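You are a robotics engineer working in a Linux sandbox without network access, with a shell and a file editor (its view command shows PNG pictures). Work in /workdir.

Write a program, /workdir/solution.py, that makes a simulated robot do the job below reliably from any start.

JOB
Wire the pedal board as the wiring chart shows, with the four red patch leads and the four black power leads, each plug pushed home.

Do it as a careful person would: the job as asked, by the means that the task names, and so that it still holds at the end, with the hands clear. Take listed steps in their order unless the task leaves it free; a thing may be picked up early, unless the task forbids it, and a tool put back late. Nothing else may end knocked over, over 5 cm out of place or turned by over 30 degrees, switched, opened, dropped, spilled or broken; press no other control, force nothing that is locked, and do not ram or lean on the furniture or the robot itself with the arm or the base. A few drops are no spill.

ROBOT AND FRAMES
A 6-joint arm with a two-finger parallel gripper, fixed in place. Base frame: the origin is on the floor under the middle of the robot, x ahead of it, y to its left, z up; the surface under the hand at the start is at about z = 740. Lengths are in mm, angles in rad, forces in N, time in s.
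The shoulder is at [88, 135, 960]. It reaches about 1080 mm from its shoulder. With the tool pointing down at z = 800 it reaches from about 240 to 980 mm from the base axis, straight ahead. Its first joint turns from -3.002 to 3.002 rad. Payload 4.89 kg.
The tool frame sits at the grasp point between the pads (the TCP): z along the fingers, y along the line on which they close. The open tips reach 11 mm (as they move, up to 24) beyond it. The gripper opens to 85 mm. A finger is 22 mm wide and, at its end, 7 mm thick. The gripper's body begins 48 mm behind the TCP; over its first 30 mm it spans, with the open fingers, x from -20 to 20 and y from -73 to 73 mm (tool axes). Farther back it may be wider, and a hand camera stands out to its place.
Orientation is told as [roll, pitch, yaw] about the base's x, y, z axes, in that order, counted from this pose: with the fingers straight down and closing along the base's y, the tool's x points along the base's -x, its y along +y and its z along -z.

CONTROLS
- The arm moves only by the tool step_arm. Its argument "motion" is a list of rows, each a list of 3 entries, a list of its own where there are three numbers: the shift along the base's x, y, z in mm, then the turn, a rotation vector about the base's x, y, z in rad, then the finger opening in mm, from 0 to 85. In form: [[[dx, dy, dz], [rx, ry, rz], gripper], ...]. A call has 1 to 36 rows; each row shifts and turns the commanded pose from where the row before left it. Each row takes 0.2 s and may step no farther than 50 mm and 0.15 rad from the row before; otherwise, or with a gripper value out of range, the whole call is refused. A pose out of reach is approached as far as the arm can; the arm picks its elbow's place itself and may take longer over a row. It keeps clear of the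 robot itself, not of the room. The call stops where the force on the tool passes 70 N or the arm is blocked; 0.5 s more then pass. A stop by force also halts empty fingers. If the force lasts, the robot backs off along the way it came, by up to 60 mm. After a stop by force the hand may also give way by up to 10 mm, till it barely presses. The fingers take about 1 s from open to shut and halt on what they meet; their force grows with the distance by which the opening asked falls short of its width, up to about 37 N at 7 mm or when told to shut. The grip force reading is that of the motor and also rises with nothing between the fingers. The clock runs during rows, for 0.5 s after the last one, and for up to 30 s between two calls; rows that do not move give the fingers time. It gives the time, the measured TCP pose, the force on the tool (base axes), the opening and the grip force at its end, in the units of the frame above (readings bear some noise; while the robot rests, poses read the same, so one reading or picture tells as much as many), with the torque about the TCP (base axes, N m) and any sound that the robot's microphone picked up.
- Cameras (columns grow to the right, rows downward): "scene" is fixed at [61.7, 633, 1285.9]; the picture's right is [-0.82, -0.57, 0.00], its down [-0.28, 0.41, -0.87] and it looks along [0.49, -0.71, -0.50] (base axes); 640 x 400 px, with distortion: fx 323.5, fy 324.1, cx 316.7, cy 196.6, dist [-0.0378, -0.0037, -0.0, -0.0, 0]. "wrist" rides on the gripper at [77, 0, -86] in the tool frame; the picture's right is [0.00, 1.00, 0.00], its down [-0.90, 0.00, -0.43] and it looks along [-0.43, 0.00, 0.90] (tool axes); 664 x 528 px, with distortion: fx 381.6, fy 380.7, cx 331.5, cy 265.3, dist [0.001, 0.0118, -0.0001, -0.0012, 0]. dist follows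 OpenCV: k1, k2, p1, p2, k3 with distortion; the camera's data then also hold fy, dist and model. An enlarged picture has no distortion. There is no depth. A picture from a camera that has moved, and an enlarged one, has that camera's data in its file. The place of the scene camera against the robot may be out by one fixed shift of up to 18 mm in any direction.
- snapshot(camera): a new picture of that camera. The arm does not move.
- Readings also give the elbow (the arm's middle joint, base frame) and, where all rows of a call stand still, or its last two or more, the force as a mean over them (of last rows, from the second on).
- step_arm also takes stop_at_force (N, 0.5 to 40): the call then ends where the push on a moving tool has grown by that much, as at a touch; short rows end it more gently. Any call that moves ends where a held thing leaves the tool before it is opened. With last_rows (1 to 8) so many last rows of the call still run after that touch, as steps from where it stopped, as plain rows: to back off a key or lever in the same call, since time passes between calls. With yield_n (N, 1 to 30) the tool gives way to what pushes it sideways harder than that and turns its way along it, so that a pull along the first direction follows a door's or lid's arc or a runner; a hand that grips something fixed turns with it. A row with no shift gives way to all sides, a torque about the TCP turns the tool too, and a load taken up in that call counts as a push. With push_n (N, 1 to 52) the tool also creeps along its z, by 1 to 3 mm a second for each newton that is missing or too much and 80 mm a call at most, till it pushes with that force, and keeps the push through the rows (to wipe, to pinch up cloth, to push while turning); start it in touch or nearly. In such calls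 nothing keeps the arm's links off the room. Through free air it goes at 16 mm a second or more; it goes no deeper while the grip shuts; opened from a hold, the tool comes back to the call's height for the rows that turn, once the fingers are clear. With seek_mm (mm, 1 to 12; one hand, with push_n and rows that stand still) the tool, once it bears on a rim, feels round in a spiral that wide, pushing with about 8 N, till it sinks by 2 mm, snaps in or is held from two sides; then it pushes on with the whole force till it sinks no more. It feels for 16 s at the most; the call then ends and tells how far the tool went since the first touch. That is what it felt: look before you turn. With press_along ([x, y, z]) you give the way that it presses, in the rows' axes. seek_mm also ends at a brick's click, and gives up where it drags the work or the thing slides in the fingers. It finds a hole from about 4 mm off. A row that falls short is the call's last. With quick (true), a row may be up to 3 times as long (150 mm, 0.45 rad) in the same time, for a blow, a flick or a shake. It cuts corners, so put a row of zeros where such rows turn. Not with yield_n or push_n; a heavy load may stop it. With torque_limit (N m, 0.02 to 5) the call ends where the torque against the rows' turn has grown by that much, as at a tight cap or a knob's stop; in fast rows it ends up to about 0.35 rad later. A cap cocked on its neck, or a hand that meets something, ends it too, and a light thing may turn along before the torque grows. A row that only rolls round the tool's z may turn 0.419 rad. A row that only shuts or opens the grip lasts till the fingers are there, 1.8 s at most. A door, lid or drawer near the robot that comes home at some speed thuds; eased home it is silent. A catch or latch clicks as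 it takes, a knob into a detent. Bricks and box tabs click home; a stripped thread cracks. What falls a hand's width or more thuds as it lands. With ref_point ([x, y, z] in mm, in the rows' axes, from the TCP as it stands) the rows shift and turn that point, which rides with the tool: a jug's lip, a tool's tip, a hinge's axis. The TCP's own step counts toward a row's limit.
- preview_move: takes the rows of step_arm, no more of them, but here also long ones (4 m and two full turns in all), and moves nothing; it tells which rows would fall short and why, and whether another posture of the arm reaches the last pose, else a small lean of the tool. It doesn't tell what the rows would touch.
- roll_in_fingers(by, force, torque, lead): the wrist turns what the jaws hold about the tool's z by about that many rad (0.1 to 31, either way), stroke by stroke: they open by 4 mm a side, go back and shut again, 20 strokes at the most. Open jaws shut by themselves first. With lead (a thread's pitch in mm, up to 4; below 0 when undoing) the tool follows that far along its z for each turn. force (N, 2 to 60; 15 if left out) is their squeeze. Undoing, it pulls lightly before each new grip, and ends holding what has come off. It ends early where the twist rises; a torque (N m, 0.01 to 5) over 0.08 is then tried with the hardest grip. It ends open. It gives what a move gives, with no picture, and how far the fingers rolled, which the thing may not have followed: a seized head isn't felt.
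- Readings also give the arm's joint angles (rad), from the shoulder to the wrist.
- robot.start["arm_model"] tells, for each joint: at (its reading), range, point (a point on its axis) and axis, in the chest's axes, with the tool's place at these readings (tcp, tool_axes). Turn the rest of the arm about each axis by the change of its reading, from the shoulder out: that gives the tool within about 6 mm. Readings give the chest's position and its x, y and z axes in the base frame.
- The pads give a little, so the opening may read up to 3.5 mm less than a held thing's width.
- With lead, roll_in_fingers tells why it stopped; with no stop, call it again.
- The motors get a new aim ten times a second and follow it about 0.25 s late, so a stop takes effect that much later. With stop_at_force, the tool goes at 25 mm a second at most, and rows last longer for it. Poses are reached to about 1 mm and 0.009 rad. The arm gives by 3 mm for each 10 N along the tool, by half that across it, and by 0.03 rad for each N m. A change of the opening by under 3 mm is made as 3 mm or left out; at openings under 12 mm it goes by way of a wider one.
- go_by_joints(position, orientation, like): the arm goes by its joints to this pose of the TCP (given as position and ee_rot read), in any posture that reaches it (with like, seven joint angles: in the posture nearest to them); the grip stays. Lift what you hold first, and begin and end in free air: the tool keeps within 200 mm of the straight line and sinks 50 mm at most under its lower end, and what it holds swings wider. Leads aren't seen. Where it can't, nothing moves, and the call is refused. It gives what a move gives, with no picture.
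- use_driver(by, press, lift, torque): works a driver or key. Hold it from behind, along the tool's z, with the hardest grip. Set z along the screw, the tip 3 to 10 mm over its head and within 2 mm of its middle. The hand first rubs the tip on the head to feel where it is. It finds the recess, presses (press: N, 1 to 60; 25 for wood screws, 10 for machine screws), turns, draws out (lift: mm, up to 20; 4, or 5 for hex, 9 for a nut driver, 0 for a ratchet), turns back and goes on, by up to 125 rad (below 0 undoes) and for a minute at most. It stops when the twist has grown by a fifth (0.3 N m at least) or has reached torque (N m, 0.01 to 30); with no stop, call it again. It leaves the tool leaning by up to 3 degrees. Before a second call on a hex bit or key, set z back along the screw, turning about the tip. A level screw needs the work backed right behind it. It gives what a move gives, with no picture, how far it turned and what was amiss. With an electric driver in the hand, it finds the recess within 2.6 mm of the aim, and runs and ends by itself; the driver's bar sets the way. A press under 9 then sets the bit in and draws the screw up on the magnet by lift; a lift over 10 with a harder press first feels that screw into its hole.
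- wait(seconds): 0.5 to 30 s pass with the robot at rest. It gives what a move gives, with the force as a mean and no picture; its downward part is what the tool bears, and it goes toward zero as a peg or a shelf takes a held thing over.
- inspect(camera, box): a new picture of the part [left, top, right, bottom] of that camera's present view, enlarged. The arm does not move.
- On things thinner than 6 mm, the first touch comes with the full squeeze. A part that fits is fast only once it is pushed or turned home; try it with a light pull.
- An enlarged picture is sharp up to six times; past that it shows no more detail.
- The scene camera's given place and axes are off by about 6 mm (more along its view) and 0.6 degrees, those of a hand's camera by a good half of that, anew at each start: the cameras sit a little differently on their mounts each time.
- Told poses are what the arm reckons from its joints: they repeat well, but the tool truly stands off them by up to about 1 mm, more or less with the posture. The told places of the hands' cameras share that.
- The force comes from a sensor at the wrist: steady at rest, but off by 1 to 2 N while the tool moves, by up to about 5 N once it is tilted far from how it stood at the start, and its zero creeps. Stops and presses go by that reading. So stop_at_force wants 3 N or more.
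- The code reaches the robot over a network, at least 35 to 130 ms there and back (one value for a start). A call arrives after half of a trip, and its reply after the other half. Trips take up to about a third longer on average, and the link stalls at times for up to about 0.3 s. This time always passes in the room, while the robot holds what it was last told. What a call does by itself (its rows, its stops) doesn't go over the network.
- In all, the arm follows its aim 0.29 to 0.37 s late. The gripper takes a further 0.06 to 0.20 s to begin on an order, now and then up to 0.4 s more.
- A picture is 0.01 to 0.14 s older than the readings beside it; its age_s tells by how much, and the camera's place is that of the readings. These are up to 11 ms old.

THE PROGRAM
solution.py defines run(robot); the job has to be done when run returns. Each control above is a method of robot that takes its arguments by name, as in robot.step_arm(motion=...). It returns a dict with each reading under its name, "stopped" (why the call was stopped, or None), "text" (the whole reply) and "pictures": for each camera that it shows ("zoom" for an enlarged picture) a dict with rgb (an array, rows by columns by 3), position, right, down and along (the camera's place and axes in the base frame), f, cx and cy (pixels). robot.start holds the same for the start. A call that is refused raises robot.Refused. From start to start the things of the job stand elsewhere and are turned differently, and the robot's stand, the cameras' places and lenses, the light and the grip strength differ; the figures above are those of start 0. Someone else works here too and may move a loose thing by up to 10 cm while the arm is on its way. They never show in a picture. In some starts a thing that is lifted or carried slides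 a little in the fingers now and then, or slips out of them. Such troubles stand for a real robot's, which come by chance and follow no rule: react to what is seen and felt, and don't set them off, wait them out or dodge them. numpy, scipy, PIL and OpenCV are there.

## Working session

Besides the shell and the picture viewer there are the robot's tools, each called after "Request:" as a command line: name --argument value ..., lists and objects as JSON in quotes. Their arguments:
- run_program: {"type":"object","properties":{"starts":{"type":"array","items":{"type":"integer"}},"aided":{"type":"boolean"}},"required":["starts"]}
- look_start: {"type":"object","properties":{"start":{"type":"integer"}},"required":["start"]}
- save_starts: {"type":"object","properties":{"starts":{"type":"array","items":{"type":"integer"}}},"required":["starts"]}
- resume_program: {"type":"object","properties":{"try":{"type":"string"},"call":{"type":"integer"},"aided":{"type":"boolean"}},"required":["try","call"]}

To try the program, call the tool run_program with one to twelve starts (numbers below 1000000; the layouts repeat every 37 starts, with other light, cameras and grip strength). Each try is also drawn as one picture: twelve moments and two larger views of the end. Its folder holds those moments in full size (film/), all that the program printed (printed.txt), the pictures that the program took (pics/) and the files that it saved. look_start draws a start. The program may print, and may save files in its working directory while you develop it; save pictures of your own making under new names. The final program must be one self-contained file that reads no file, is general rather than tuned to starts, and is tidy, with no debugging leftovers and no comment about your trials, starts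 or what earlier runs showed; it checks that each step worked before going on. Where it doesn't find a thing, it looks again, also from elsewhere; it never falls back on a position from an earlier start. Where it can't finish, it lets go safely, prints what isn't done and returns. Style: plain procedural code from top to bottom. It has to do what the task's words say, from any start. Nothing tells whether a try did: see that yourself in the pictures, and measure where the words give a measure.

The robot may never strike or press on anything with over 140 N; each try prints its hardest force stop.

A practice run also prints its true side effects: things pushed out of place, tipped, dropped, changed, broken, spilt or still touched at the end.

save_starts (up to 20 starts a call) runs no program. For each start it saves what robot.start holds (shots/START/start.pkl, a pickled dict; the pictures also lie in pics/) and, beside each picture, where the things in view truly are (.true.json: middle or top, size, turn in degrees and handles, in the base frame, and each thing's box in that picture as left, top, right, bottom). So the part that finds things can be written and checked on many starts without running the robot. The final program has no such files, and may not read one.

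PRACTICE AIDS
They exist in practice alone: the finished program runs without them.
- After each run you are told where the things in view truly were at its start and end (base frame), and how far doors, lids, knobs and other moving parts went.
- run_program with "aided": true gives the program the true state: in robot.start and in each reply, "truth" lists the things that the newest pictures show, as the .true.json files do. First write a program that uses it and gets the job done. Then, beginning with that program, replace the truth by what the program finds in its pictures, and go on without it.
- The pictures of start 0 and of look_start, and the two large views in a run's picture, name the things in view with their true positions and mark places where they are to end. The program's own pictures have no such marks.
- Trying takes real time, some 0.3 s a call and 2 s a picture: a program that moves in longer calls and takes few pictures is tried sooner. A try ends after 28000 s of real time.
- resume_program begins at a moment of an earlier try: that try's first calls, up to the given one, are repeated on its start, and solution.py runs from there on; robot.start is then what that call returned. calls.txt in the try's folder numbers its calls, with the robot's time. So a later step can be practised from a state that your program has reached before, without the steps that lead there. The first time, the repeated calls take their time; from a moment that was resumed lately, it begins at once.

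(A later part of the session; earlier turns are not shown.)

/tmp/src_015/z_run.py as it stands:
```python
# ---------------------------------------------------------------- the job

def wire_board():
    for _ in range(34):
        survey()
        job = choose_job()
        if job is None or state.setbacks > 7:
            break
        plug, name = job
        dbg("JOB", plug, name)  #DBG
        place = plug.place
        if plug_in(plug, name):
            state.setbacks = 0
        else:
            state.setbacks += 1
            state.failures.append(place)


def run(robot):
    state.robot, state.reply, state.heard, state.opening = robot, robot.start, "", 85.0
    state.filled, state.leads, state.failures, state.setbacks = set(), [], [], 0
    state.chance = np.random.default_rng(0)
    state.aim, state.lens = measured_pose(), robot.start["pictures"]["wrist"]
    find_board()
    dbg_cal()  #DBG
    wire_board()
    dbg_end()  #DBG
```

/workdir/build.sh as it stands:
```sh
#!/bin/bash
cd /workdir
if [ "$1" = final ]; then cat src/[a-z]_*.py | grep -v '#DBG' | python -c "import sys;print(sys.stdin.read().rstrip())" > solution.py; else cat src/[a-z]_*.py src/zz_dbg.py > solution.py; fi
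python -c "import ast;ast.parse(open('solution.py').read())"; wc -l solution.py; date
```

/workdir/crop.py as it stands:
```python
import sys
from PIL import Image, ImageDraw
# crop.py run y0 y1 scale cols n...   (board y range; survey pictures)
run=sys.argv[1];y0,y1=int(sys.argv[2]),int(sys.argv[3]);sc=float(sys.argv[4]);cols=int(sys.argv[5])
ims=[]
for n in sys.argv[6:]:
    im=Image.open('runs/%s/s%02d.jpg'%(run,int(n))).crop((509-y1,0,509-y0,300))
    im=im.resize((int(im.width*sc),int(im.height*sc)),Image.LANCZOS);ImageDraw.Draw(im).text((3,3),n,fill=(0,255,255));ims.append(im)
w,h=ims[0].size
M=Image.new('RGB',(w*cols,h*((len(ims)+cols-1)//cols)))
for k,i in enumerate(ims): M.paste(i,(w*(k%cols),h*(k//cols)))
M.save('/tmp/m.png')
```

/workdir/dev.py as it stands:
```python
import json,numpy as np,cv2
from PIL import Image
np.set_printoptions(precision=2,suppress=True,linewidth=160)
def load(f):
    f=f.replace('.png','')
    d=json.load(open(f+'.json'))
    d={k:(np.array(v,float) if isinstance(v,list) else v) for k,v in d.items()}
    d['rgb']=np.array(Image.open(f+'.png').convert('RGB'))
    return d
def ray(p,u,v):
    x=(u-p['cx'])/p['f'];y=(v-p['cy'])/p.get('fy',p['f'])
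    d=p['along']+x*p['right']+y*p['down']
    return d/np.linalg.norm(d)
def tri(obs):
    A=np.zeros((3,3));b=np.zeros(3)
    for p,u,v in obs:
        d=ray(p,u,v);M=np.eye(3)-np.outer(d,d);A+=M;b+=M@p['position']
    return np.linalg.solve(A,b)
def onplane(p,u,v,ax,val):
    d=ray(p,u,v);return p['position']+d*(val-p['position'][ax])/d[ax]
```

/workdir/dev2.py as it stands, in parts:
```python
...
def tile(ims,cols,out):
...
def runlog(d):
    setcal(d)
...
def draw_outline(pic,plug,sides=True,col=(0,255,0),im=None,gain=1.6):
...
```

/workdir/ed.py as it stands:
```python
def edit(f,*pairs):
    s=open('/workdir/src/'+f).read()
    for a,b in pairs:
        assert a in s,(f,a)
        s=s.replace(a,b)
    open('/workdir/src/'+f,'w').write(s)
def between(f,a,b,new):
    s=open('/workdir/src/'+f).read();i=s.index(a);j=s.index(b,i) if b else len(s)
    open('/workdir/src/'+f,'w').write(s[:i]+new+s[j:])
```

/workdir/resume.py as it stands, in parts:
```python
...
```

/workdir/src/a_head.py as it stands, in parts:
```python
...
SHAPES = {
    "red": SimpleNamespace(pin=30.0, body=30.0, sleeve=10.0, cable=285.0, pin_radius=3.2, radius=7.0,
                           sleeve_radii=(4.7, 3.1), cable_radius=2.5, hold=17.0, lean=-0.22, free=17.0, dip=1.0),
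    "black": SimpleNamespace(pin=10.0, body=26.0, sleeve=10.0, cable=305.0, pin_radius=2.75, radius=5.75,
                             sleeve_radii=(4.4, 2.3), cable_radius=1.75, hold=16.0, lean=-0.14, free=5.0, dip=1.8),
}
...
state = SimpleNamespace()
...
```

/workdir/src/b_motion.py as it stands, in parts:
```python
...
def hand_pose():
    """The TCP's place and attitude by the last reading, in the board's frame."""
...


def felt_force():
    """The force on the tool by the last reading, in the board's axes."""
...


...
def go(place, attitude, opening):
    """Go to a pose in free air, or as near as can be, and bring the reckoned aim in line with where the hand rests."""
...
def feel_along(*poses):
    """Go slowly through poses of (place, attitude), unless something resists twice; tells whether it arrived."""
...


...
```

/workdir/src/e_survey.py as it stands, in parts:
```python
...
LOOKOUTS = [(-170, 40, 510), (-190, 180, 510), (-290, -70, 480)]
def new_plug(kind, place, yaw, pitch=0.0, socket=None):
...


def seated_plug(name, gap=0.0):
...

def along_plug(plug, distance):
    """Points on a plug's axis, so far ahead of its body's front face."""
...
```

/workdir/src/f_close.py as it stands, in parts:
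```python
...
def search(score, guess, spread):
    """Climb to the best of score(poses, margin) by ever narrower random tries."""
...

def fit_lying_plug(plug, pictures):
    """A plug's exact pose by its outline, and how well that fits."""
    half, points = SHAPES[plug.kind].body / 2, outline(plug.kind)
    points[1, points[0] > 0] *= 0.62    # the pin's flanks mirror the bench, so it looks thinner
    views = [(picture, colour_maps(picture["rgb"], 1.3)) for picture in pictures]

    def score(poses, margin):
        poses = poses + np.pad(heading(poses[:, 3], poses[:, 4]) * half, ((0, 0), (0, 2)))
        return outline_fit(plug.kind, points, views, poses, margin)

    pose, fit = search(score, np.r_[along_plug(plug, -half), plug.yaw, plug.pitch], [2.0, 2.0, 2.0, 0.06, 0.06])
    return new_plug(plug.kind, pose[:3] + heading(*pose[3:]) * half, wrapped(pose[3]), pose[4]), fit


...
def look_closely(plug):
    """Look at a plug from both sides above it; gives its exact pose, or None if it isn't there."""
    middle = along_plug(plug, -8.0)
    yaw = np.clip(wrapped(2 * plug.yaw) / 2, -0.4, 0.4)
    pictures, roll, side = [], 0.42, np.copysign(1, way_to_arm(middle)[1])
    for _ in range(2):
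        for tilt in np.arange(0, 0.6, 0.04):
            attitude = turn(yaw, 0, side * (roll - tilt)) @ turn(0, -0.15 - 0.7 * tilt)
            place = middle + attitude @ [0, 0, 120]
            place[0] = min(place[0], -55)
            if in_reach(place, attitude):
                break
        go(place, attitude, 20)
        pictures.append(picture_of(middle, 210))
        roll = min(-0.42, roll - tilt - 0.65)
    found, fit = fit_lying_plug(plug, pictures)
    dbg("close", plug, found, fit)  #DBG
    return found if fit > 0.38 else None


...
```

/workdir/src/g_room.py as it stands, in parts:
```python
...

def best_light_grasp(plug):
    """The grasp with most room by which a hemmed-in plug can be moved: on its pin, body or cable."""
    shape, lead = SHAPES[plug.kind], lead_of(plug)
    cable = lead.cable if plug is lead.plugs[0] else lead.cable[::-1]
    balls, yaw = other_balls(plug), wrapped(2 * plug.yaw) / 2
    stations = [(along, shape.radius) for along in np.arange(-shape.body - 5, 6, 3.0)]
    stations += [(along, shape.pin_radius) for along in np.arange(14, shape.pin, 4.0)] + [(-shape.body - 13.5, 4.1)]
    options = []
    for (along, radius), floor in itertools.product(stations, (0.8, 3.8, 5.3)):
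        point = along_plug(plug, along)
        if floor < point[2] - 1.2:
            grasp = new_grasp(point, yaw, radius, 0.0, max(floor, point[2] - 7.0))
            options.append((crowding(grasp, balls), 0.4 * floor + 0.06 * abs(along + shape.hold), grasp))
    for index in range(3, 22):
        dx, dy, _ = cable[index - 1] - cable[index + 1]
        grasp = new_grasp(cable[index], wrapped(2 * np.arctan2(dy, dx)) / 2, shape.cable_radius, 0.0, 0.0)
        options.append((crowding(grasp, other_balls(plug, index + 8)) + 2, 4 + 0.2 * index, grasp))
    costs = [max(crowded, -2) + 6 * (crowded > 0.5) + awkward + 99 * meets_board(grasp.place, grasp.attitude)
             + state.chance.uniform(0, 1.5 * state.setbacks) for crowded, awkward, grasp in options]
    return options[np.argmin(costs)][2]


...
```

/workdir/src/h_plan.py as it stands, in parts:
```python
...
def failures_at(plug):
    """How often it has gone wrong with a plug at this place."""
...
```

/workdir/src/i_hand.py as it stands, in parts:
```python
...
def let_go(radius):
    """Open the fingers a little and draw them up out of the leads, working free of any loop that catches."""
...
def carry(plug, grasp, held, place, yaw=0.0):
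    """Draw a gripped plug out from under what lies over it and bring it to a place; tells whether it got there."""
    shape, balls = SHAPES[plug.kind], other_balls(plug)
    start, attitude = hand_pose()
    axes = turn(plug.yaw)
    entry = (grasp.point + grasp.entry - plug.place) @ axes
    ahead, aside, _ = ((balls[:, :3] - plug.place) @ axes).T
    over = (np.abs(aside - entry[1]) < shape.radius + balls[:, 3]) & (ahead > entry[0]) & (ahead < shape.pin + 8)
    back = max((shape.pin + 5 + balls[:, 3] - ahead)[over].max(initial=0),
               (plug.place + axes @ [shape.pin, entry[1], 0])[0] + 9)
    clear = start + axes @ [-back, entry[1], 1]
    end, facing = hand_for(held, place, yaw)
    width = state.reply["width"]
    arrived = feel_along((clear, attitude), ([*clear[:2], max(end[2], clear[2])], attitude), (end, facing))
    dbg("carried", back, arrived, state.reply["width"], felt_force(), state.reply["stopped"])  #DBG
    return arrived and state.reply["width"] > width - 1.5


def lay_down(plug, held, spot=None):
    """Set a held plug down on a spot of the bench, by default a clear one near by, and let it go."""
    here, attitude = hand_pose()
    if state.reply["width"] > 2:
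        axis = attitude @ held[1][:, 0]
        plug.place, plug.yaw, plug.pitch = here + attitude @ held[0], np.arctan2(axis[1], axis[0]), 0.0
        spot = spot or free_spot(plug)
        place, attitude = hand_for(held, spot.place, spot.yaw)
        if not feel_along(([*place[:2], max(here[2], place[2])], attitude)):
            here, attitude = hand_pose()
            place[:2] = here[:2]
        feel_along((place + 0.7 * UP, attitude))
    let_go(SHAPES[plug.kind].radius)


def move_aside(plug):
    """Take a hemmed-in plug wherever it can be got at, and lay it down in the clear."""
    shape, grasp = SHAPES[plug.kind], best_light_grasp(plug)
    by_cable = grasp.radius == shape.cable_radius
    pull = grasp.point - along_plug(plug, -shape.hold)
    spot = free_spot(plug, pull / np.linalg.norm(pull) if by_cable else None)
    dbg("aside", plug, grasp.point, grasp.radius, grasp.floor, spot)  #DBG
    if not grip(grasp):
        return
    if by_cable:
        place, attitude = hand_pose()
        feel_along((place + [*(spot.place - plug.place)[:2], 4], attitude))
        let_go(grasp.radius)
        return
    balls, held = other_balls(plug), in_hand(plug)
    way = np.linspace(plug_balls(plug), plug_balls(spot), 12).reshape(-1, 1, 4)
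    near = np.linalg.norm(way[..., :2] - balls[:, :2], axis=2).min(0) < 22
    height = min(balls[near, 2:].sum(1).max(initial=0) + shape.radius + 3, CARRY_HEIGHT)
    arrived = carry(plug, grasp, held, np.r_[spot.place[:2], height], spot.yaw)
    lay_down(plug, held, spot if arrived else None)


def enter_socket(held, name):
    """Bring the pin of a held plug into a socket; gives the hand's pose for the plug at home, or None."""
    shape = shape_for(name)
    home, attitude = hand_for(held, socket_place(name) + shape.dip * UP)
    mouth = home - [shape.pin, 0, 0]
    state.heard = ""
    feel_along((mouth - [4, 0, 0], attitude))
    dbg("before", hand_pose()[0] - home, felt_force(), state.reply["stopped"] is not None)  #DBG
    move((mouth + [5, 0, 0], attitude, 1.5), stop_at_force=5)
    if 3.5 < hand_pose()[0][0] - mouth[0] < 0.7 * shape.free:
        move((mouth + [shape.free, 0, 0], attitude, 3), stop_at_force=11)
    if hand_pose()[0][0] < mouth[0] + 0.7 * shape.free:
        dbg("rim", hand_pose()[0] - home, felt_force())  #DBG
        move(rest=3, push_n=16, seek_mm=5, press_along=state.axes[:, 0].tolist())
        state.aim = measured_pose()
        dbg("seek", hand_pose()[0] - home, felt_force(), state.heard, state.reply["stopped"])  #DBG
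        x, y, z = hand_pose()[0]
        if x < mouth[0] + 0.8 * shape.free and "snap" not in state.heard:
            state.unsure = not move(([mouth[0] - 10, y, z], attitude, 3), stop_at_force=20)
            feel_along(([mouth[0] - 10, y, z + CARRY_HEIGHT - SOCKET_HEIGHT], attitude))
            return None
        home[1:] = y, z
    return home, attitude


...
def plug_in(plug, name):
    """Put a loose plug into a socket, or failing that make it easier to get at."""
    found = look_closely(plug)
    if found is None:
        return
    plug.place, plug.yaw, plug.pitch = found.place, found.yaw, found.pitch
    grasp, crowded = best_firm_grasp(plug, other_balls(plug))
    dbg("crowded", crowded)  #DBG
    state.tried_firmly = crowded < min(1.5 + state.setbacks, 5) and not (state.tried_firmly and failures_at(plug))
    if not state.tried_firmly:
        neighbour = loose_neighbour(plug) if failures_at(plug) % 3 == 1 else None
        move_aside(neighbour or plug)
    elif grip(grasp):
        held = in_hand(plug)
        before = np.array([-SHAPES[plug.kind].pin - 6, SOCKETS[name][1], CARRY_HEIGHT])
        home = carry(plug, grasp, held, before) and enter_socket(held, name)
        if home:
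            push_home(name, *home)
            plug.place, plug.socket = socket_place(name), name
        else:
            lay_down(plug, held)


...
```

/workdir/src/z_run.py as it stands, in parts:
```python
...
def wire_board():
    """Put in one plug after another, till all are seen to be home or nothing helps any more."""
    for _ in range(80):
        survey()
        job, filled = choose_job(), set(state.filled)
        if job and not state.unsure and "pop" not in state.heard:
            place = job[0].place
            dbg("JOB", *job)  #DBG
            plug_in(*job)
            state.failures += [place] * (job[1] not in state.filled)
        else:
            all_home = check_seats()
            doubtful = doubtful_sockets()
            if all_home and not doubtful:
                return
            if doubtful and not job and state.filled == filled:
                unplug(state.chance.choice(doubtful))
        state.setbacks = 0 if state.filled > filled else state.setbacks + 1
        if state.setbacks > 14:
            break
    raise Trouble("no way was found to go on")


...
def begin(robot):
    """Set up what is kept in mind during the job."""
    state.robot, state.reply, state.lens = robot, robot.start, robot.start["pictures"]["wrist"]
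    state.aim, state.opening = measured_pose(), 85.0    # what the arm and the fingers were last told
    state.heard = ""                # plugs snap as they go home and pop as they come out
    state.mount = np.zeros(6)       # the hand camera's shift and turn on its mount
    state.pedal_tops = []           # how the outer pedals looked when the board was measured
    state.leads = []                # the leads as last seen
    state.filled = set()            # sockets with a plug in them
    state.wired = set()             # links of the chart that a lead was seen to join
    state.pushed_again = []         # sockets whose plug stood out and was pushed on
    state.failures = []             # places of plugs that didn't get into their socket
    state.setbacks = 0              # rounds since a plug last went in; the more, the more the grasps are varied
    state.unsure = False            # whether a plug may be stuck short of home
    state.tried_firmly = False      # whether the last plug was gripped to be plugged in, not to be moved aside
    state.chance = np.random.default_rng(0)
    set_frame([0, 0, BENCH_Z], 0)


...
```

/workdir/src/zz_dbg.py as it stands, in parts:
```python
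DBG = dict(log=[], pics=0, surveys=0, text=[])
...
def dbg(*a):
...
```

View /tmp/m.png

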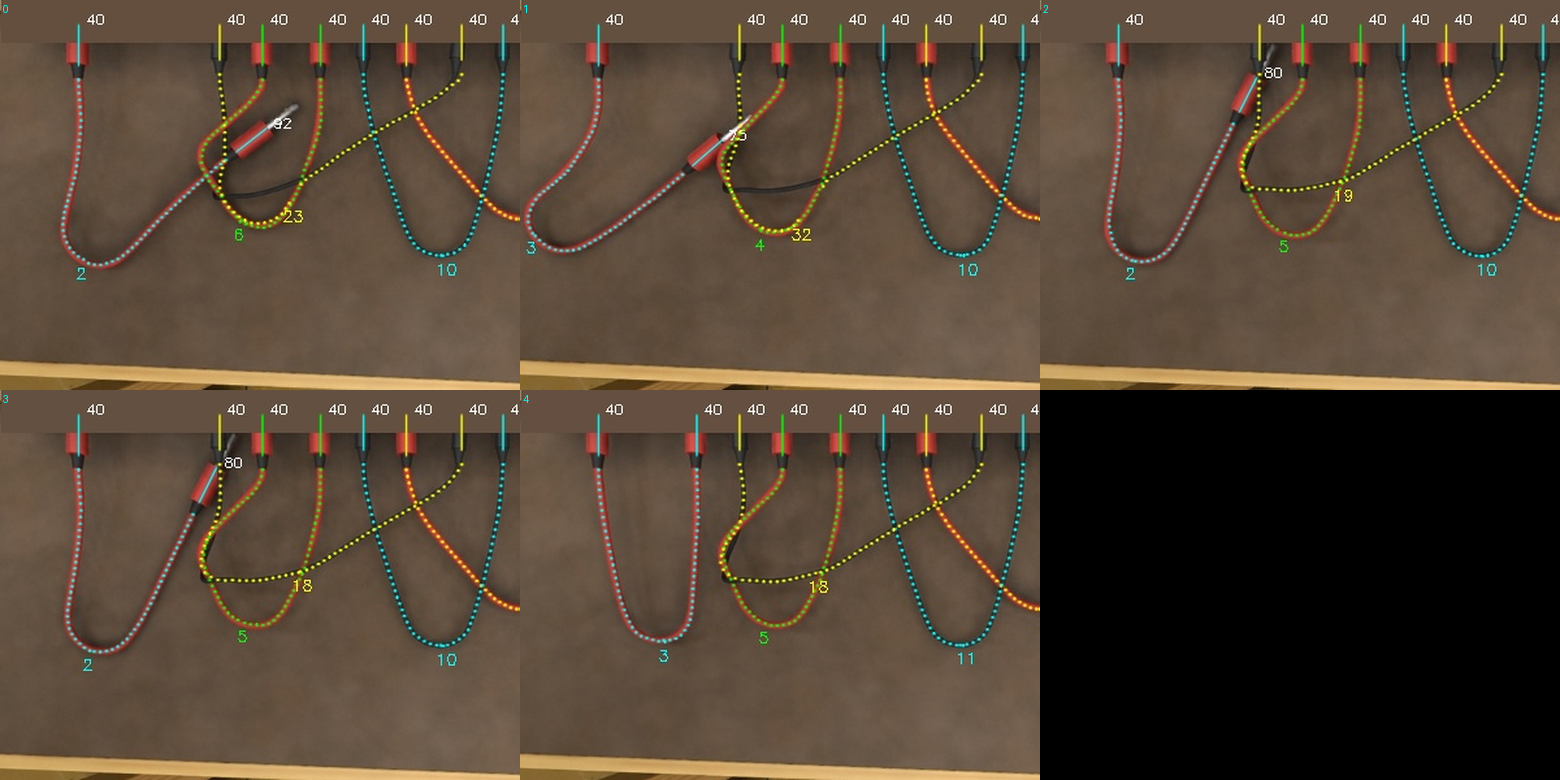

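```bash
cd /workdir && cat > t_rise.py <<'E'
from dev2 import *
ims=[]
for d in sorted(sum([glob.glob('runs/%s*'%a) for a in sys.argv[1:]],[])):
    if not os.path.exists(d+'/log.pkl'): continue
    log,zs=runlog(d);k=0
    for e in log:
        if e[1]=='close' and e[4]<.58:
            k+=1
            if k>3: break
            plug=e[2];pics=[load(zs[e[0]-2]),load(zs[e[0]-1])]
            state.bench_colour=[x for x in log if x[1]=='SURVEY'][0][5].colour
            out=[]
            for rise in (0,10,20,30,40):
                sight=LOOKOUTS[0]-plug.place
                f,fit=fit_lying_plug(new_plug(plug.kind,plug.place+sight*rise/sight[2],plug.yaw),pics);out.append((fit,f))
            best=max(out,key=lambda o:o[0])
            print(len(ims)//2,d[5:],plug.kind,plug.place.round(),' '.join('%.2f/z%.0f'%(o[0],o[1].place[2]) for o in out),best[1].place.round(),'%.2f %.2f'%(best[1].yaw-plug.yaw,best[1].pitch))
            if best[0]>out[0][0]+.03: ims+=[cv2.resize(draw_outline(p,best[1]),None,fx=.4,fy=.4,interpolation=cv2.INTER_AREA) for p in pics]
tile(ims,6,'/tmp/m.png')
E
python t_rise.py 025 026 027 031 032
```

```text
0 025_start50 black [ -37. -124.    6.] 0.52/z6 0.45/z8 0.52/z6 0.23/z26 0.51/z5 [ -36. -123.    6.] 0.04 -0.02
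0 025_start51 black [ -56. -106.    6.] 0.57/z7 0.50/z8 0.56/z6 0.22/z23 0.15/z38 [ -57. -106.    7.] 0.01 -0.01
0 025_start53 black [-26.  34.   6.] 0.41/z6 0.35/z10 0.42/z9 0.15/z31 0.08/z47 [-31.  33.   9.] 0.11 -0.40
0 025_start53 black [-26.  34.   6.] 0.37/z4 0.36/z10 0.46/z8 0.13/z35 0.08/z50 [-30.  33.   8.] 0.14 -0.41
1 025_start53 black [-50.  32.   6.] 0.42/z7 0.38/z9 0.39/z9 0.15/z31 0.11/z41 [-54.  33.   7.] 0.14 -0.45
1 025_start54 black [ -18. -212.    6.] 0.53/z7 0.52/z6 0.52/z7 0.19/z35 0.24/z38 [ -26. -208.    7.] -0.04 -0.03
1 025_start54 black [ -47. -181.    6.] 0.49/z7 0.52/z6 0.51/z6 0.22/z26 0.19/z26 [ -46. -179.    6.] -0.02 0.01
1 025_start54 black [ -29. -228.    6.] 0.38/z16 0.31/z22 0.58/z23 0.45/z26 0.41/z27 [ -34. -216.   23.] -0.03 -0.26
2 025_start55 black [ -34. -139.    6.] 0.56/z6 0.56/z6 0.54/z7 0.19/z38 0.14/z36 [ -34. -139.    6.] -0.01 -0.02
2 026_start74 black [-50.  81.   6.] 0.48/z6 0.42/z7 0.41/z8 0.26/z12 0.06/z35 [-48.  80.   6.] 0.08 -0.25
2 026_start74 black [-51.  82.   6.] 0.41/z8 0.38/z10 0.36/z9 0.09/z23 0.02/z20 [-50.  81.   8.] 0.05 -0.16
2 026_start74 black [-51.  79.   6.] 0.47/z5 0.42/z7 0.51/z6 0.49/z6 0.09/z65 [-50.  77.   6.] 0.05 -0.31
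3 026_start75 black [-43. -94.   6.] 0.56/z7 0.51/z7 0.42/z9 0.16/z26 0.24/z46 [-43. -93.   7.] 0.01 -0.01
3 026_start77 black [-104.  -93.    6.] 0.50/z3 0.54/z6 0.25/z24 0.26/z28 0.13/z49 [-106.  -94.    6.] -0.00 -0.02
4 026_start78 black [-76. -46.   6.] 0.46/z7 0.51/z7 0.42/z8 0.30/z14 0.09/z34 [-78. -45.   7.] -0.00 -0.26
5 026_start84 black [-36. -51.   6.] 0.31/z9 0.37/z11 0.41/z11 0.28/z34 0.24/z41 [-41. -52.  11.] -0.13 -0.44
6 026_start84 black [-40. -48.   6.] 0.36/z10 0.52/z6 0.27/z20 0.30/z33 0.24/z38 [-44. -49.   6.] -0.15 -0.58
7 026_start84 black [-40. -48.   6.] 0.28/z7 0.36/z10 0.28/z22 0.31/z33 0.26/z34 [-41. -52.  10.] -0.30 -0.45
8 026_start87 black [ -37. -123.    6.] 0.57/z6 0.55/z6 0.50/z8 0.23/z26 0.22/z33 [ -36. -123.    6.] 0.01 -0.01
8 026_start91 black [-24.  59.   6.] 0.37/z10 0.35/z11 0.39/z9 0.15/z28 0.15/z63 [-30.  59.   9.] 0.00 -0.34
8 026_start91 black [-24.  59.   6.] 0.51/z7 0.34/z11 0.35/z11 0.17/z24 0.23/z59 [-28.  60.   7.] 0.02 -0.43
8 026_start91 black [-23.  47.   6.] 0.45/z8 0.52/z7 0.37/z11 0.31/z10 0.16/z57 [-27.  48.   7.] -0.02 -0.26
9 027_start76 black [ -30. -128.    6.] 0.55/z6 0.49/z7 0.55/z6 0.17/z22 0.30/z4 [ -30. -127.    6.] 0.03 -0.06
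9 027_start76 black [-101. -128.    6.] 0.56/z7 0.57/z7 0.52/z8 0.18/z52 0.25/z43 [-101. -127.    7.] 0.02 -0.01
9 027_start76 black [ -97. -185.    6.] 0.56/z7 0.51/z8 0.49/z7 0.23/z25 0.20/z31 [ -98. -183.    7.] 0.01 -0.03
9 027_start79 black [ -37. -113.    6.] 0.52/z6 0.51/z6 0.52/z6 0.12/z19 0.34/z6 [ -38. -113.    6.] 0.00 -0.02
9 027_start80 black [ -34. -109.    6.] 0.58/z6 0.47/z7 0.49/z7 0.25/z30 0.22/z29 [ -34. -108.    6.] 0.02 -0.01
9 027_start81 black [-39. -82.   6.] 0.49/z6 0.53/z6 0.45/z7 0.24/z17 0.16/z30 [-39. -81.   6.] 0.04 -0.04
10 027_start81 black [ -28. -127.    6.] 0.47/z7 0.44/z7 0.42/z8 0.18/z26 0.20/z32 [ -28. -127.    7.] 0.02 -0.03
10 027_start81 black [-109. -113.    6.] 0.51/z7 0.51/z7 0.27/z15 0.29/z22 0.20/z59 [-108. -113.    7.] 0.02 -0.05
10 027_start86 black [-61. -94.   6.] 0.58/z6 0.60/z7 0.61/z6 0.17/z25 0.18/z37 [-61. -93.   6.] 0.03 0.01
11 031_start21 black [-43. -94.   6.] 0.51/z7 0.48/z7 0.46/z7 0.27/z36 0.27/z36 [-44. -92.   7.] 0.02 -0.02
11 031_start21 black [ -38. -142.    6.] 0.51/z6 0.56/z5 0.49/z6 0.21/z27 0.21/z27 [ -38. -141.    5.] 0.00 -0.04
12 031_start21 black [-47. -62.   6.] 0.54/z6 0.55/z7 0.56/z6 0.24/z29 0.26/z45 [-47. -61.   6.] 0.03 -0.03
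12 031_start24 red [-42. 234.   7.] 0.40/z43 0.25/z28 0.49/z43 0.65/z44 0.65/z44 [-47. 218.  44.] -0.12 0.21
13 031_start24 red [-41. 234.   7.] 0.18/z28 0.25/z29 0.35/z33 0.63/z44 0.64/z44 [-47. 218.  44.] -0.11 0.21
14 031_start24 red [-41. 234.   7.] 0.27/z30 0.26/z31 0.35/z37 0.64/z45 0.66/z45 [-48. 218.  45.] -0.14 0.25
15 031_start58 black [-43. -94.   6.] 0.50/z7 0.44/z7 0.23/z18 0.27/z35 0.21/z39 [-44. -92.   7.] 0.02 0.00
15 031_start58 black [ -37. -141.    6.] 0.51/z6 0.47/z7 0.52/z5 0.21/z22 0.17/z22 [ -37. -141.    5.] 0.01 -0.05
15 031_start58 black [-47. -62.   6.] 0.54/z7 0.57/z6 0.47/z8 0.16/z28 0.25/z43 [-47. -61.   6.] 0.04 -0.04
15 031_start63 black [ -41. -119.    6.] 0.51/z5 0.51/z5 0.38/z5 0.22/z37 0.19/z37 [ -42. -118.    5.] 0.01 -0.06
15 032_start61 red [-79. 244.   7.] 0.64/z19 0.73/z21 0.71/z20 0.32/z29 0.32/z39 [-82. 237.  21.] -0.09 0.15
```

View /tmp/m.png

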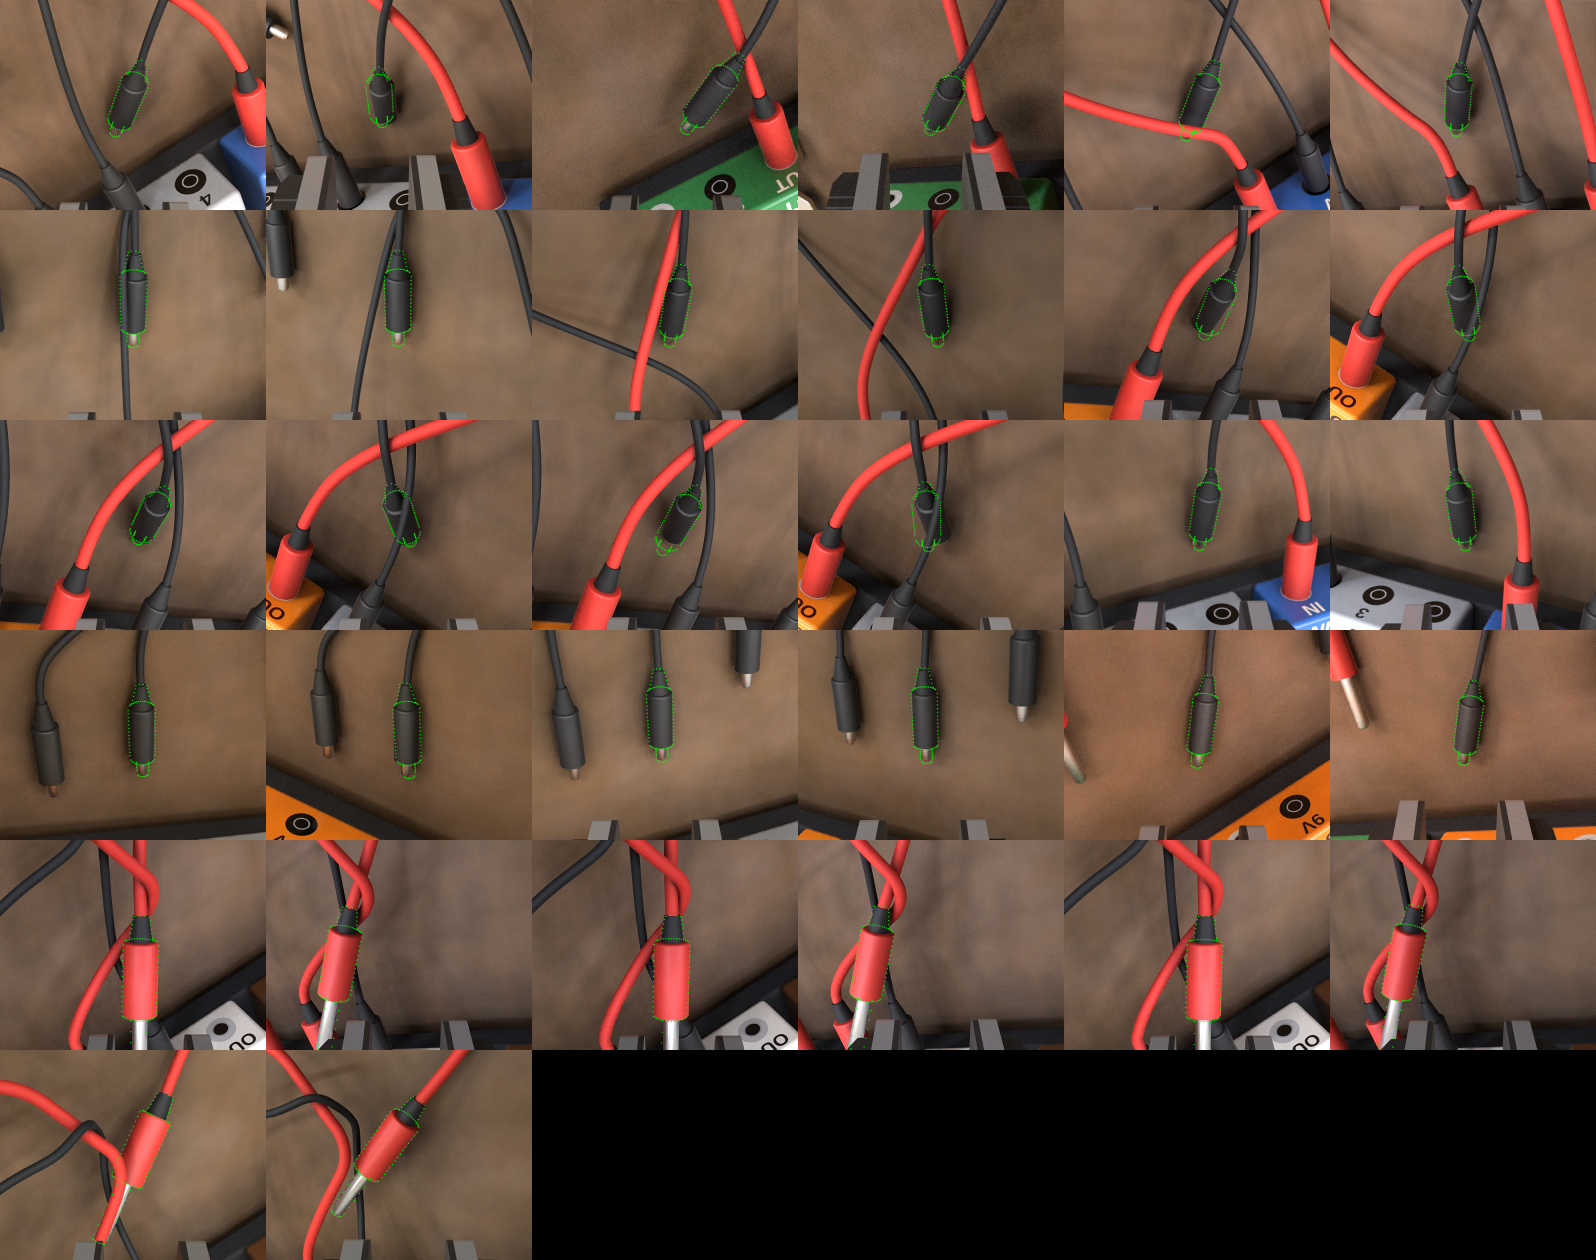

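```bash
cd /workdir && python - <<'E'
from ed import *
edit('f_close.py',
('''def fit_lying_plug(plug, pictures):
    """A plug's exact pose by its outline, and how well that fits."""
''','''def fit_loose_plug(plug, pictures):
    """A plug's exact pose by its outline, and how well that fits. It may lie, be propped up or hang on other leads."""
'''),
('''    pose, fit = search(score, np.r_[along_plug(plug, -half), plug.yaw, plug.pitch], [2.0, 2.0, 2.0, 0.06, 0.06])
''','''    middle, spread = along_plug(plug, -half), [2.0, 2.0, 2.0, 0.06, 0.06]
    sight = (LOOKOUTS[0] - middle) / LOOKOUTS[0][2]
    seated = [along_plug(seated_plug(name), -half) for name in state.filled]
    pose, fit = search(score, np.r_[middle, plug.yaw, 0], spread)
    for rise, pitch in ((7, -0.35), (16, 0), (27, 0), (38, 0.1)):
        other, other_fit = search(score, np.r_[middle + rise * sight, plug.yaw, pitch], spread)
        if other_fit > fit and all(np.linalg.norm(other[:3] - place) > 9 for place in seated):
            pose, fit = other, other_fit
    pose, fit = search(score, pose, spread)
'''),
("found, fit = fit_lying_plug(plug, pictures)","found, fit = fit_loose_plug(plug, pictures)"))
edit('g_room.py',
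('''def best_light_grasp(plug):''','''def best_light_grasp(plug, cable_only):'''),
("        if floor < point[2] - 1.2:","        if floor < point[2] - 1.2 and not cable_only:"))
edit('i_hand.py',
('''    """Draw a gripped plug out from under what lies over it and bring it to a place; tells whether it got there."""
''','''    """Draw a gripped plug out from under what lies over it and bring it to a place; tells whether it got there.
    If its lead snags on the way, the plug is taken back; unless it got there, it is let go."""
'''),
('''    arrived = feel_along((clear, attitude), ([*clear[:2], max(end[2], clear[2])], attitude), (end, facing))
    dbg("carried", back, arrived, state.reply["width"], felt_force(), state.reply["stopped"])  #DBG
    return arrived and state.reply["width"] > width - 1.5
''','''    way = [(clear, attitude), ([*clear[:2], max(end[2], clear[2])], attitude), (end, facing)]
    passed = list(itertools.takewhile(feel_along, way))
    state.snagged = len(passed) < len(way)
    dbg("carried", back, not state.snagged, state.reply["width"], felt_force(), state.reply["stopped"])  #DBG
    if state.snagged:
        feel_along(*passed[::-1])
        let_go(shape.radius)
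    elif state.reply["width"] < width - 1.5:
        lay_down(plug, held)
    return state.opening == 0
'''),
('''def move_aside(plug):''','''def move_aside(plug, cable_only=False):'''),
("best_light_grasp(plug)","best_light_grasp(plug, cable_only)"),
('''    arrived = carry(plug, grasp, held, np.r_[spot.place[:2], height], spot.yaw)
    lay_down(plug, held, spot if arrived else None)
''','''    if carry(plug, grasp, held, np.r_[spot.place[:2], height], spot.yaw):
        lay_down(plug, held, spot)
'''),
('''        if x < mouth[0] + 0.8 * shape.free and "snap" not in state.heard:''',
 '''        if not mouth[0] + 0.8 * shape.free < x < home[0] + 5 and "snap" not in state.heard:'''),
('''    found = look_closely(plug)
    if found is None:
        return
''','''    snagged, state.snagged = state.snagged, False
    found = None if snagged else look_closely(plug)
    if found is None:
        if snagged or failures_at(plug):
            move_aside(plug, cable_only=True)
        return
'''),
('''        home = carry(plug, grasp, held, before) and enter_socket(held, name)
        if home:
''','''        if not carry(plug, grasp, held, before):
            return
        home = enter_socket(held, name)
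        if home:
'''))
edit('z_run.py',
('''    state.tried_firmly = False ''','''    state.snagged = False           # whether the lead last carried got caught on another
    state.tried_firmly = False '''))
E
cat > t_fit.py <<'E'
from dev2 import *
D=[];T=[]
for d in sorted(sum([glob.glob('runs/%s*'%a) for a in sys.argv[1:]],[])):
    log,zs=runlog(d)
    for e in log:
        if e[1]=='SURVEY': state.bench_colour,state.filled=e[5].colour,e[5].filled
        if e[1]=='close':
            pics=[load(zs[e[0]-2]),load(zs[e[0]-1])];t=time.time()
            f,fit=fit_loose_plug(e[2],pics);T.append(time.time()-t)
            dd=np.r_[f.place-e[3].place,f.yaw-e[3].yaw,f.pitch-e[3].pitch,fit-e[4]]
            if np.abs(dd[:3]).max()>2.5: print(d,e[0],f.place,dd,'%.2f'%fit)
            elif abs(f.place[2]-SHAPES[f.kind].radius)<2.5 and abs(f.pitch)<.1: D.append(np.r_[f.kind=='red',f.place[2],f.pitch,fit,e[3].place[2],e[3].pitch,e[4]])
D=np.array(D);np.set_printoptions(precision=3)
for k in (0,1): print(D[D[:,0]==k].mean(0),D[D[:,0]==k].std(0))
print(np.mean(T))
E
python t_fit.py 031
```

```text
runs/031_start24 80 [-47.17 217.66  44.45] [-11.75 -27.23  52.09  -0.01  -0.22   0.53] 0.62
runs/031_start24 84 [-47.35 217.57  44.48] [-10.2   -2.82  15.35  -0.08   0.15   0.43] 0.63
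runs/031_start24 88 [-47.36 217.81  45.1 ] [-3.89 -7.51 19.6  -0.27  0.55  0.36] 0.59
runs/031_start24 92 [-47.25 217.61  44.84] [-5.42 -3.52 12.96 -0.21  0.42  0.34] 0.61
runs/031_start24 96 [-47.37 217.68  44.88] [ 5.43 -2.43  0.27  0.16 -0.35  0.4 ] 0.61
runs/031_start24 100 [-47.67 217.68  45.35] [-3.54 -0.77  5.4  -0.04  0.07  0.26] 0.63
runs/031_start24 104 [-47.8  217.68  45.37] [-18.43  -2.81  23.33  -0.09   0.15   0.41] 0.58
runs/031_start24 108 [-47.81 217.75  45.03] [-16.29  -5.17  26.8   -0.08   0.17   0.51] 0.64
runs/031_start24 112 [-47.29 217.49  44.88] [-13.33  -5.58  24.97  -0.09   0.21   0.44] 0.61
runs/031_start24 116 [-47.42 217.73  45.12] [-6.95  0.53 10.43  0.09 -0.03  0.39] 0.60
runs/031_start24 120 [-47.48 217.59  44.87] [-4.11 -4.99 14.18 -0.18  0.37  0.34] 0.61
runs/031_start24 124 [-47.3  217.73  44.71] [-5.49 -1.66  7.83 -0.12  0.16  0.24] 0.62
runs/031_start24 128 [-47.43 217.91  44.82] [ -8.93 -25.71  50.14   0.16  -0.37   0.54] 0.63
[ 0.     6.526 -0.009  0.659  6.523 -0.007  0.66 ] [0.    0.468 0.014 0.072 0.431 0.013 0.073]
[ 1.     7.144 -0.016  0.738  7.155 -0.014  0.743] [0.    0.3   0.015 0.054 0.333 0.014 0.055]
0.8766310405146125
```

```bash
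cd /workdir && python - <<'E'
from ed import *
between('i_hand.py','    state.snagged = len(passed)','\n\ndef lay_down','''    dbg("carried", back, len(passed) == len(way), state.reply["width"], felt_force(), state.reply["stopped"])  #DBG
    if len(passed) < len(way):
        feel_along(*passed[::-1])
        state.snags = [hand_pose()[0]]
        let_go(shape.radius)
        return False
    if state.reply["width"] < width - 1.5:
        lay_down(plug, held)
        return False
    return True
''')
edit('i_hand.py',
('''    snagged, state.snagged = state.snagged, False
    found = None if snagged else look_closely(plug)
    if found is None:
        if snagged or failures_at(plug):
''','''    snagged = any(np.linalg.norm(place - plug.place) < 45 for place in state.snags)
    found = None if snagged else look_closely(plug)
    if found is None:
        if snagged or failures_at(plug):
            state.snags = []
'''))
edit('z_run.py',
('''    state.snagged = False           # whether the lead last carried got caught on another
''',''),
('''    state.setbacks = 0  ''','''    state.snags = []                # where a plug was put back because its lead was caught on another
    state.setbacks = 0  '''))
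E
python resume.py 031_start24 18
```

```text
031_start24 call 409
```

Request:
resume_program --try "031_start24" --call 409

```text
start 24: the program ran to its end; ended at 1021 s after 125 calls; force stops 0; side effects: none; picture: runs/033_start24/film.png
truly, at the start (base frame, mm): red patch lead middle [473.0, -807.0, 743.0]; red patch plug middle [575.0, -788.0, 747.0], turned -68.0 degrees; red patch plug middle [559.0, -749.0, 747.0], turned -68.0 degrees; black power lead middle [507.0, -685.0, 742.0]; black power plug middle [603.0, -708.0, 746.0], turned -91.0 degrees; black power plug middle [604.0, -666.0, 746.0], turned -91.0 degrees; black power lead middle [500.0, -606.0, 742.0]; black power plug middle [597.0, -630.0, 746.0], turned -92.0 degrees; black power plug middle [598.0, -588.0, 746.0], turned -92.0 degrees; red patch lead middle [503.0, -519.0, 743.0]; red patch plug middle [605.0, -539.0, 747.0], turned -89.0 degrees; red patch plug middle [604.0, -497.0, 747.0], turned -89.0 degrees; black power lead middle [506.0, -458.0, 742.0]; black power plug middle [605.0, -461.0, 746.0], turned -79.0 degrees; black power plug middle [597.0, -419.0, 746.0], turned -79.0 degrees; red patch lead middle [502.0, -356.0, 743.0]
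truly, at the end (base frame, mm): red patch lead middle [581.0, -725.0, 764.0]; red patch plug middle [683.0, -742.0, 775.0], turned -87.0 degrees; red patch plug middle [681.0, -700.0, 775.0], turned -87.0 degrees; black power lead middle [576.0, -626.0, 757.0]; black power plug middle [671.0, -669.0, 775.0], turned -88.0 degrees; black power plug middle [667.0, -569.0, 775.0], turned -87.0 degrees; black power lead middle [586.0, -690.0, 760.0]; black power plug middle [676.0, -773.0, 775.0], turned -88.0 degrees; black power plug middle [668.0, -599.0, 775.0], turned -87.0 degrees; red patch lead middle [584.0, -558.0, 763.0]; red patch plug middle [678.0, -638.0, 775.0], turned -88.0 degrees; red patch plug middle [670.0, -468.0, 775.0], turned -87.0 degrees; black power lead middle [569.0, -494.0, 759.0]; black power plug middle [665.0, -538.0, 775.0], turned -88.0 degrees; black power plug middle [660.0, -438.0, 775.0], turned -87.0 degrees; red patch lead middle [568.0, -377.0, 768.0]
All eight leads are wired as the chart shows, each plug home.
```

```bash
cd /workdir && python summ.py 033; grep -v ' seat \| board ' runs/033_start24/log.txt | cut -c1-150; python crop.py 033_start24 0 400 1.0 4 $(seq 0 $(($(ls runs/033_start24/s*.jpg | wc -l)-1))); python resume.py 031_start24 19
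```

```text
033_start24  0:DeO/sw/CARRYstop 1:DeO/ASIDEc/w3.6 2:DeO/sw+/GAP DELAY 9V 1.0 END16 OK
  833 p0 cal [ 678.18 -552.54  740.26] [-3.36  0.42 -5.97  0.   -0.    0.  ]
  835 p2 SURVEY 0 8 (2 4 7 4 10 14 10 9) .
  835 p2 JOB <red [-99.  172.8   7. ] y-1.13 p0.00 > DELAY OUT
  842 p4 close <red [-99.  172.8   7. ] y-1.13 p0.00 > <red [-98.  171.5   7.2] y-1.10 p-0.08 > 0.74
  842 p4 crowded -0.64
  849 p4 down 0.00 [ 11.81 -23.16   0.  ] [-0.13 -0.51  0.42] [0.11 0.3  0.4 ] False
  854 p4 grip 14.00 42.20 [ 1.22 -1.39  0.81]
  862 p4 carried 10.04 False 14.00 [ 0.03 -3.71 -1.3 ] stopped in row 4: the force on the tool changed by as much as was asked; the commanded pose now
  882 p6 SURVEY 1 8 (2 4 6 4 9 18 9 8) .
  882 p6 JOB <red [-109.8  185.1    7. ] y-1.18 p0.00 > DELAY OUT
  882 p6 aside <red [-109.8  185.1    7. ] y-1.18 p0.00 > [-137.63  247.61    6.45] 2.50 0.00 <red [-89.8 251.1   7. ] y-1.18 p0.00 >
  891 p6 down 0.00 [0. 0. 0.] [0.08 0.5  0.54] [-0.01 -0.2   0.  ] False
  893 p6 grip 3.60 41.60 [-0.25 -0.34 -0.03]
  911 p8 SURVEY 2 8 (2 5 6 4 10 20 11 9) .
  911 p8 JOB <red [-98.1 222.2   7. ] y-1.05 p0.00 > DELAY OUT
  917 p10 close <red [-98.1 222.2   7. ] y-1.05 p0.00 > <red [-97.6 220.1  10.5] y-1.06 p0.07 > 0.79
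  917 p10 crowded -3.82
  924 p10 down 0.00 [-3.91  6.98  0.  ] [0.33 0.34 0.25] [-0.28  0.41  0.5 ] False
  928 p10 grip 14.00 42.00 [0.1  0.4  0.11]
  937 p10 carried 38.99 True 14.00 [ 0.6  -0.03 -1.1 ] None
  939 p10 before [-34.29  -0.35  -0.58] [ 0.19 -0.31  0.9 ] False
  946 p10 stopped [ 0.94 -0.36 -0.38] [-17.45   0.58   1.61] stopped in row 12: the force on the tool changed by as much as was asked; the commanded p
  947 p10 push DELAY OUT [ 0.94 -0.36 -0.38] [-0.32 -0.69 -0.51] (0.08 0.01 0.08) snap False
  949 p10 pressed [0.94 0.   0.1 ] [-19.57  -0.13   2.03] snap
  963 p12 SURVEY 3 8 (2 5 4 4 10 17 10 9) .
  979 p28 NOTE GAP DELAY 9V 1.0
  984 p28 down 0.00 [0. 0. 0.] [-0.11  0.57 -0.16] [ 0.18 -0.51 -0.6 ] False
  986 p28 grip 11.20 41.70 [ 0.09 -0.85 -0.39]
  988 p28 pressed [ 0.69 -0.33 -0.2 ] [-16.34   1.3    2.91] snap
 1002 p30 SURVEY 4 8 (2 5 5 4 9 16 9 8) .
 1021 p46 END 16
031_start24 call 444
```

View /tmp/m.png

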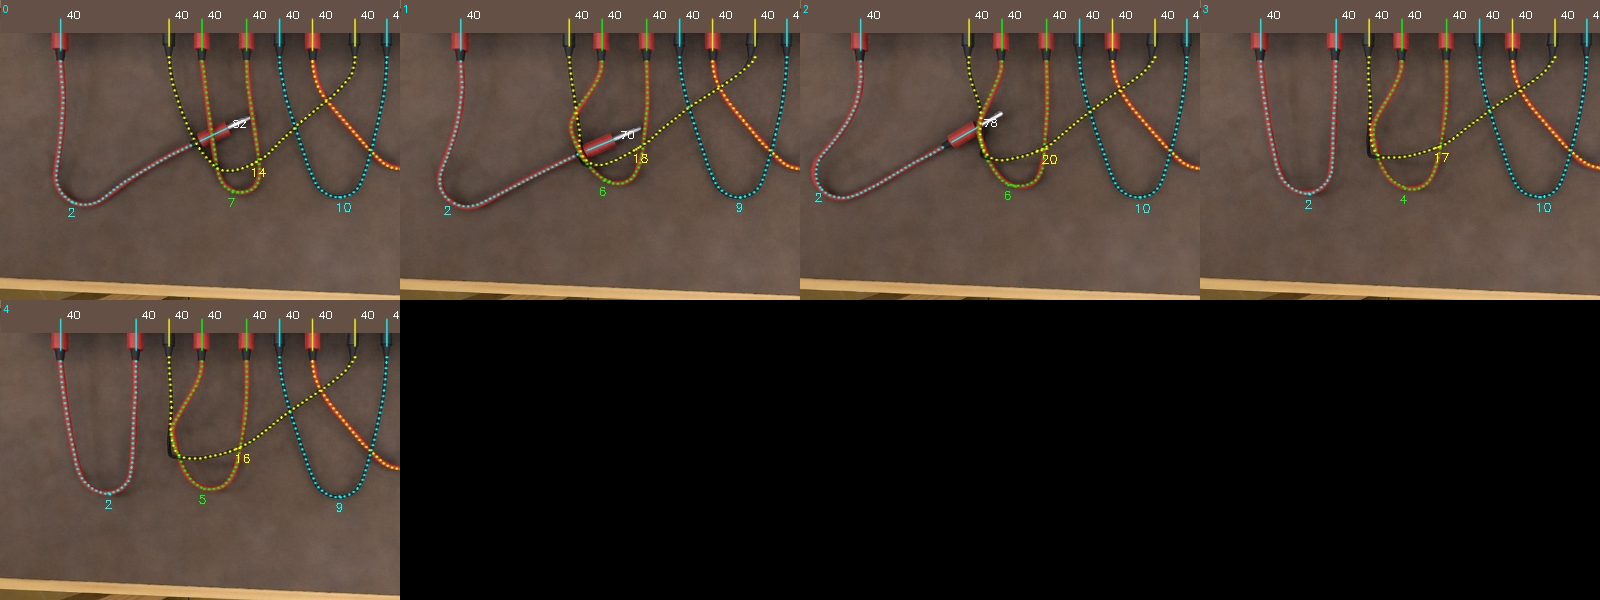

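Request:
resume_program --try "031_start24" --call 444

```text
start 24: the program ran to its end; ended at 1101 s after 136 calls; force stops 0; side effects: none; picture: runs/034_start24/film.png
truly, at the start (base frame, mm): red patch lead middle [473.0, -807.0, 743.0]; red patch plug middle [575.0, -788.0, 747.0], turned -68.0 degrees; red patch plug middle [559.0, -749.0, 747.0], turned -68.0 degrees; black power lead middle [507.0, -685.0, 742.0]; black power plug middle [603.0, -708.0, 746.0], turned -91.0 degrees; black power plug middle [604.0, -666.0, 746.0], turned -91.0 degrees; black power lead middle [500.0, -606.0, 742.0]; black power plug middle [597.0, -630.0, 746.0], turned -92.0 degrees; black power plug middle [598.0, -588.0, 746.0], turned -92.0 degrees; red patch lead middle [503.0, -519.0, 743.0]; red patch plug middle [605.0, -539.0, 747.0], turned -89.0 degrees; red patch plug middle [604.0, -497.0, 747.0], turned -89.0 degrees; black power lead middle [506.0, -458.0, 742.0]; black power plug middle [605.0, -461.0, 746.0], turned -79.0 degrees; black power plug middle [597.0, -419.0, 746.0], turned -79.0 degrees; red patch lead middle [502.0, -356.0, 743.0]
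truly, at the end (base frame, mm): red patch lead middle [581.0, -725.0, 764.0]; red patch plug middle [683.0, -742.0, 775.0], turned -87.0 degrees; red patch plug middle [681.0, -700.0, 775.0], turned -87.0 degrees; black power lead middle [576.0, -626.0, 757.0]; black power plug middle [671.0, -669.0, 775.0], turned -88.0 degrees; black power plug middle [667.0, -569.0, 775.0], turned -87.0 degrees; black power lead middle [586.0, -690.0, 760.0]; black power plug middle [676.0, -773.0, 775.0], turned -88.0 degrees; black power plug middle [668.0, -599.0, 775.0], turned -87.0 degrees; red patch lead middle [584.0, -558.0, 763.0]; red patch plug middle [678.0, -638.0, 775.0], turned -88.0 degrees; red patch plug middle [670.0, -468.0, 775.0], turned -87.0 degrees; black power lead middle [569.0, -494.0, 759.0]; black power plug middle [665.0, -538.0, 775.0], turned -88.0 degrees; black power plug middle [660.0, -438.0, 775.0], turned -87.0 degrees; red patch lead middle [575.0, -364.0, 770.0]
All eight leads are wired as the chart shows, each plug home.
```

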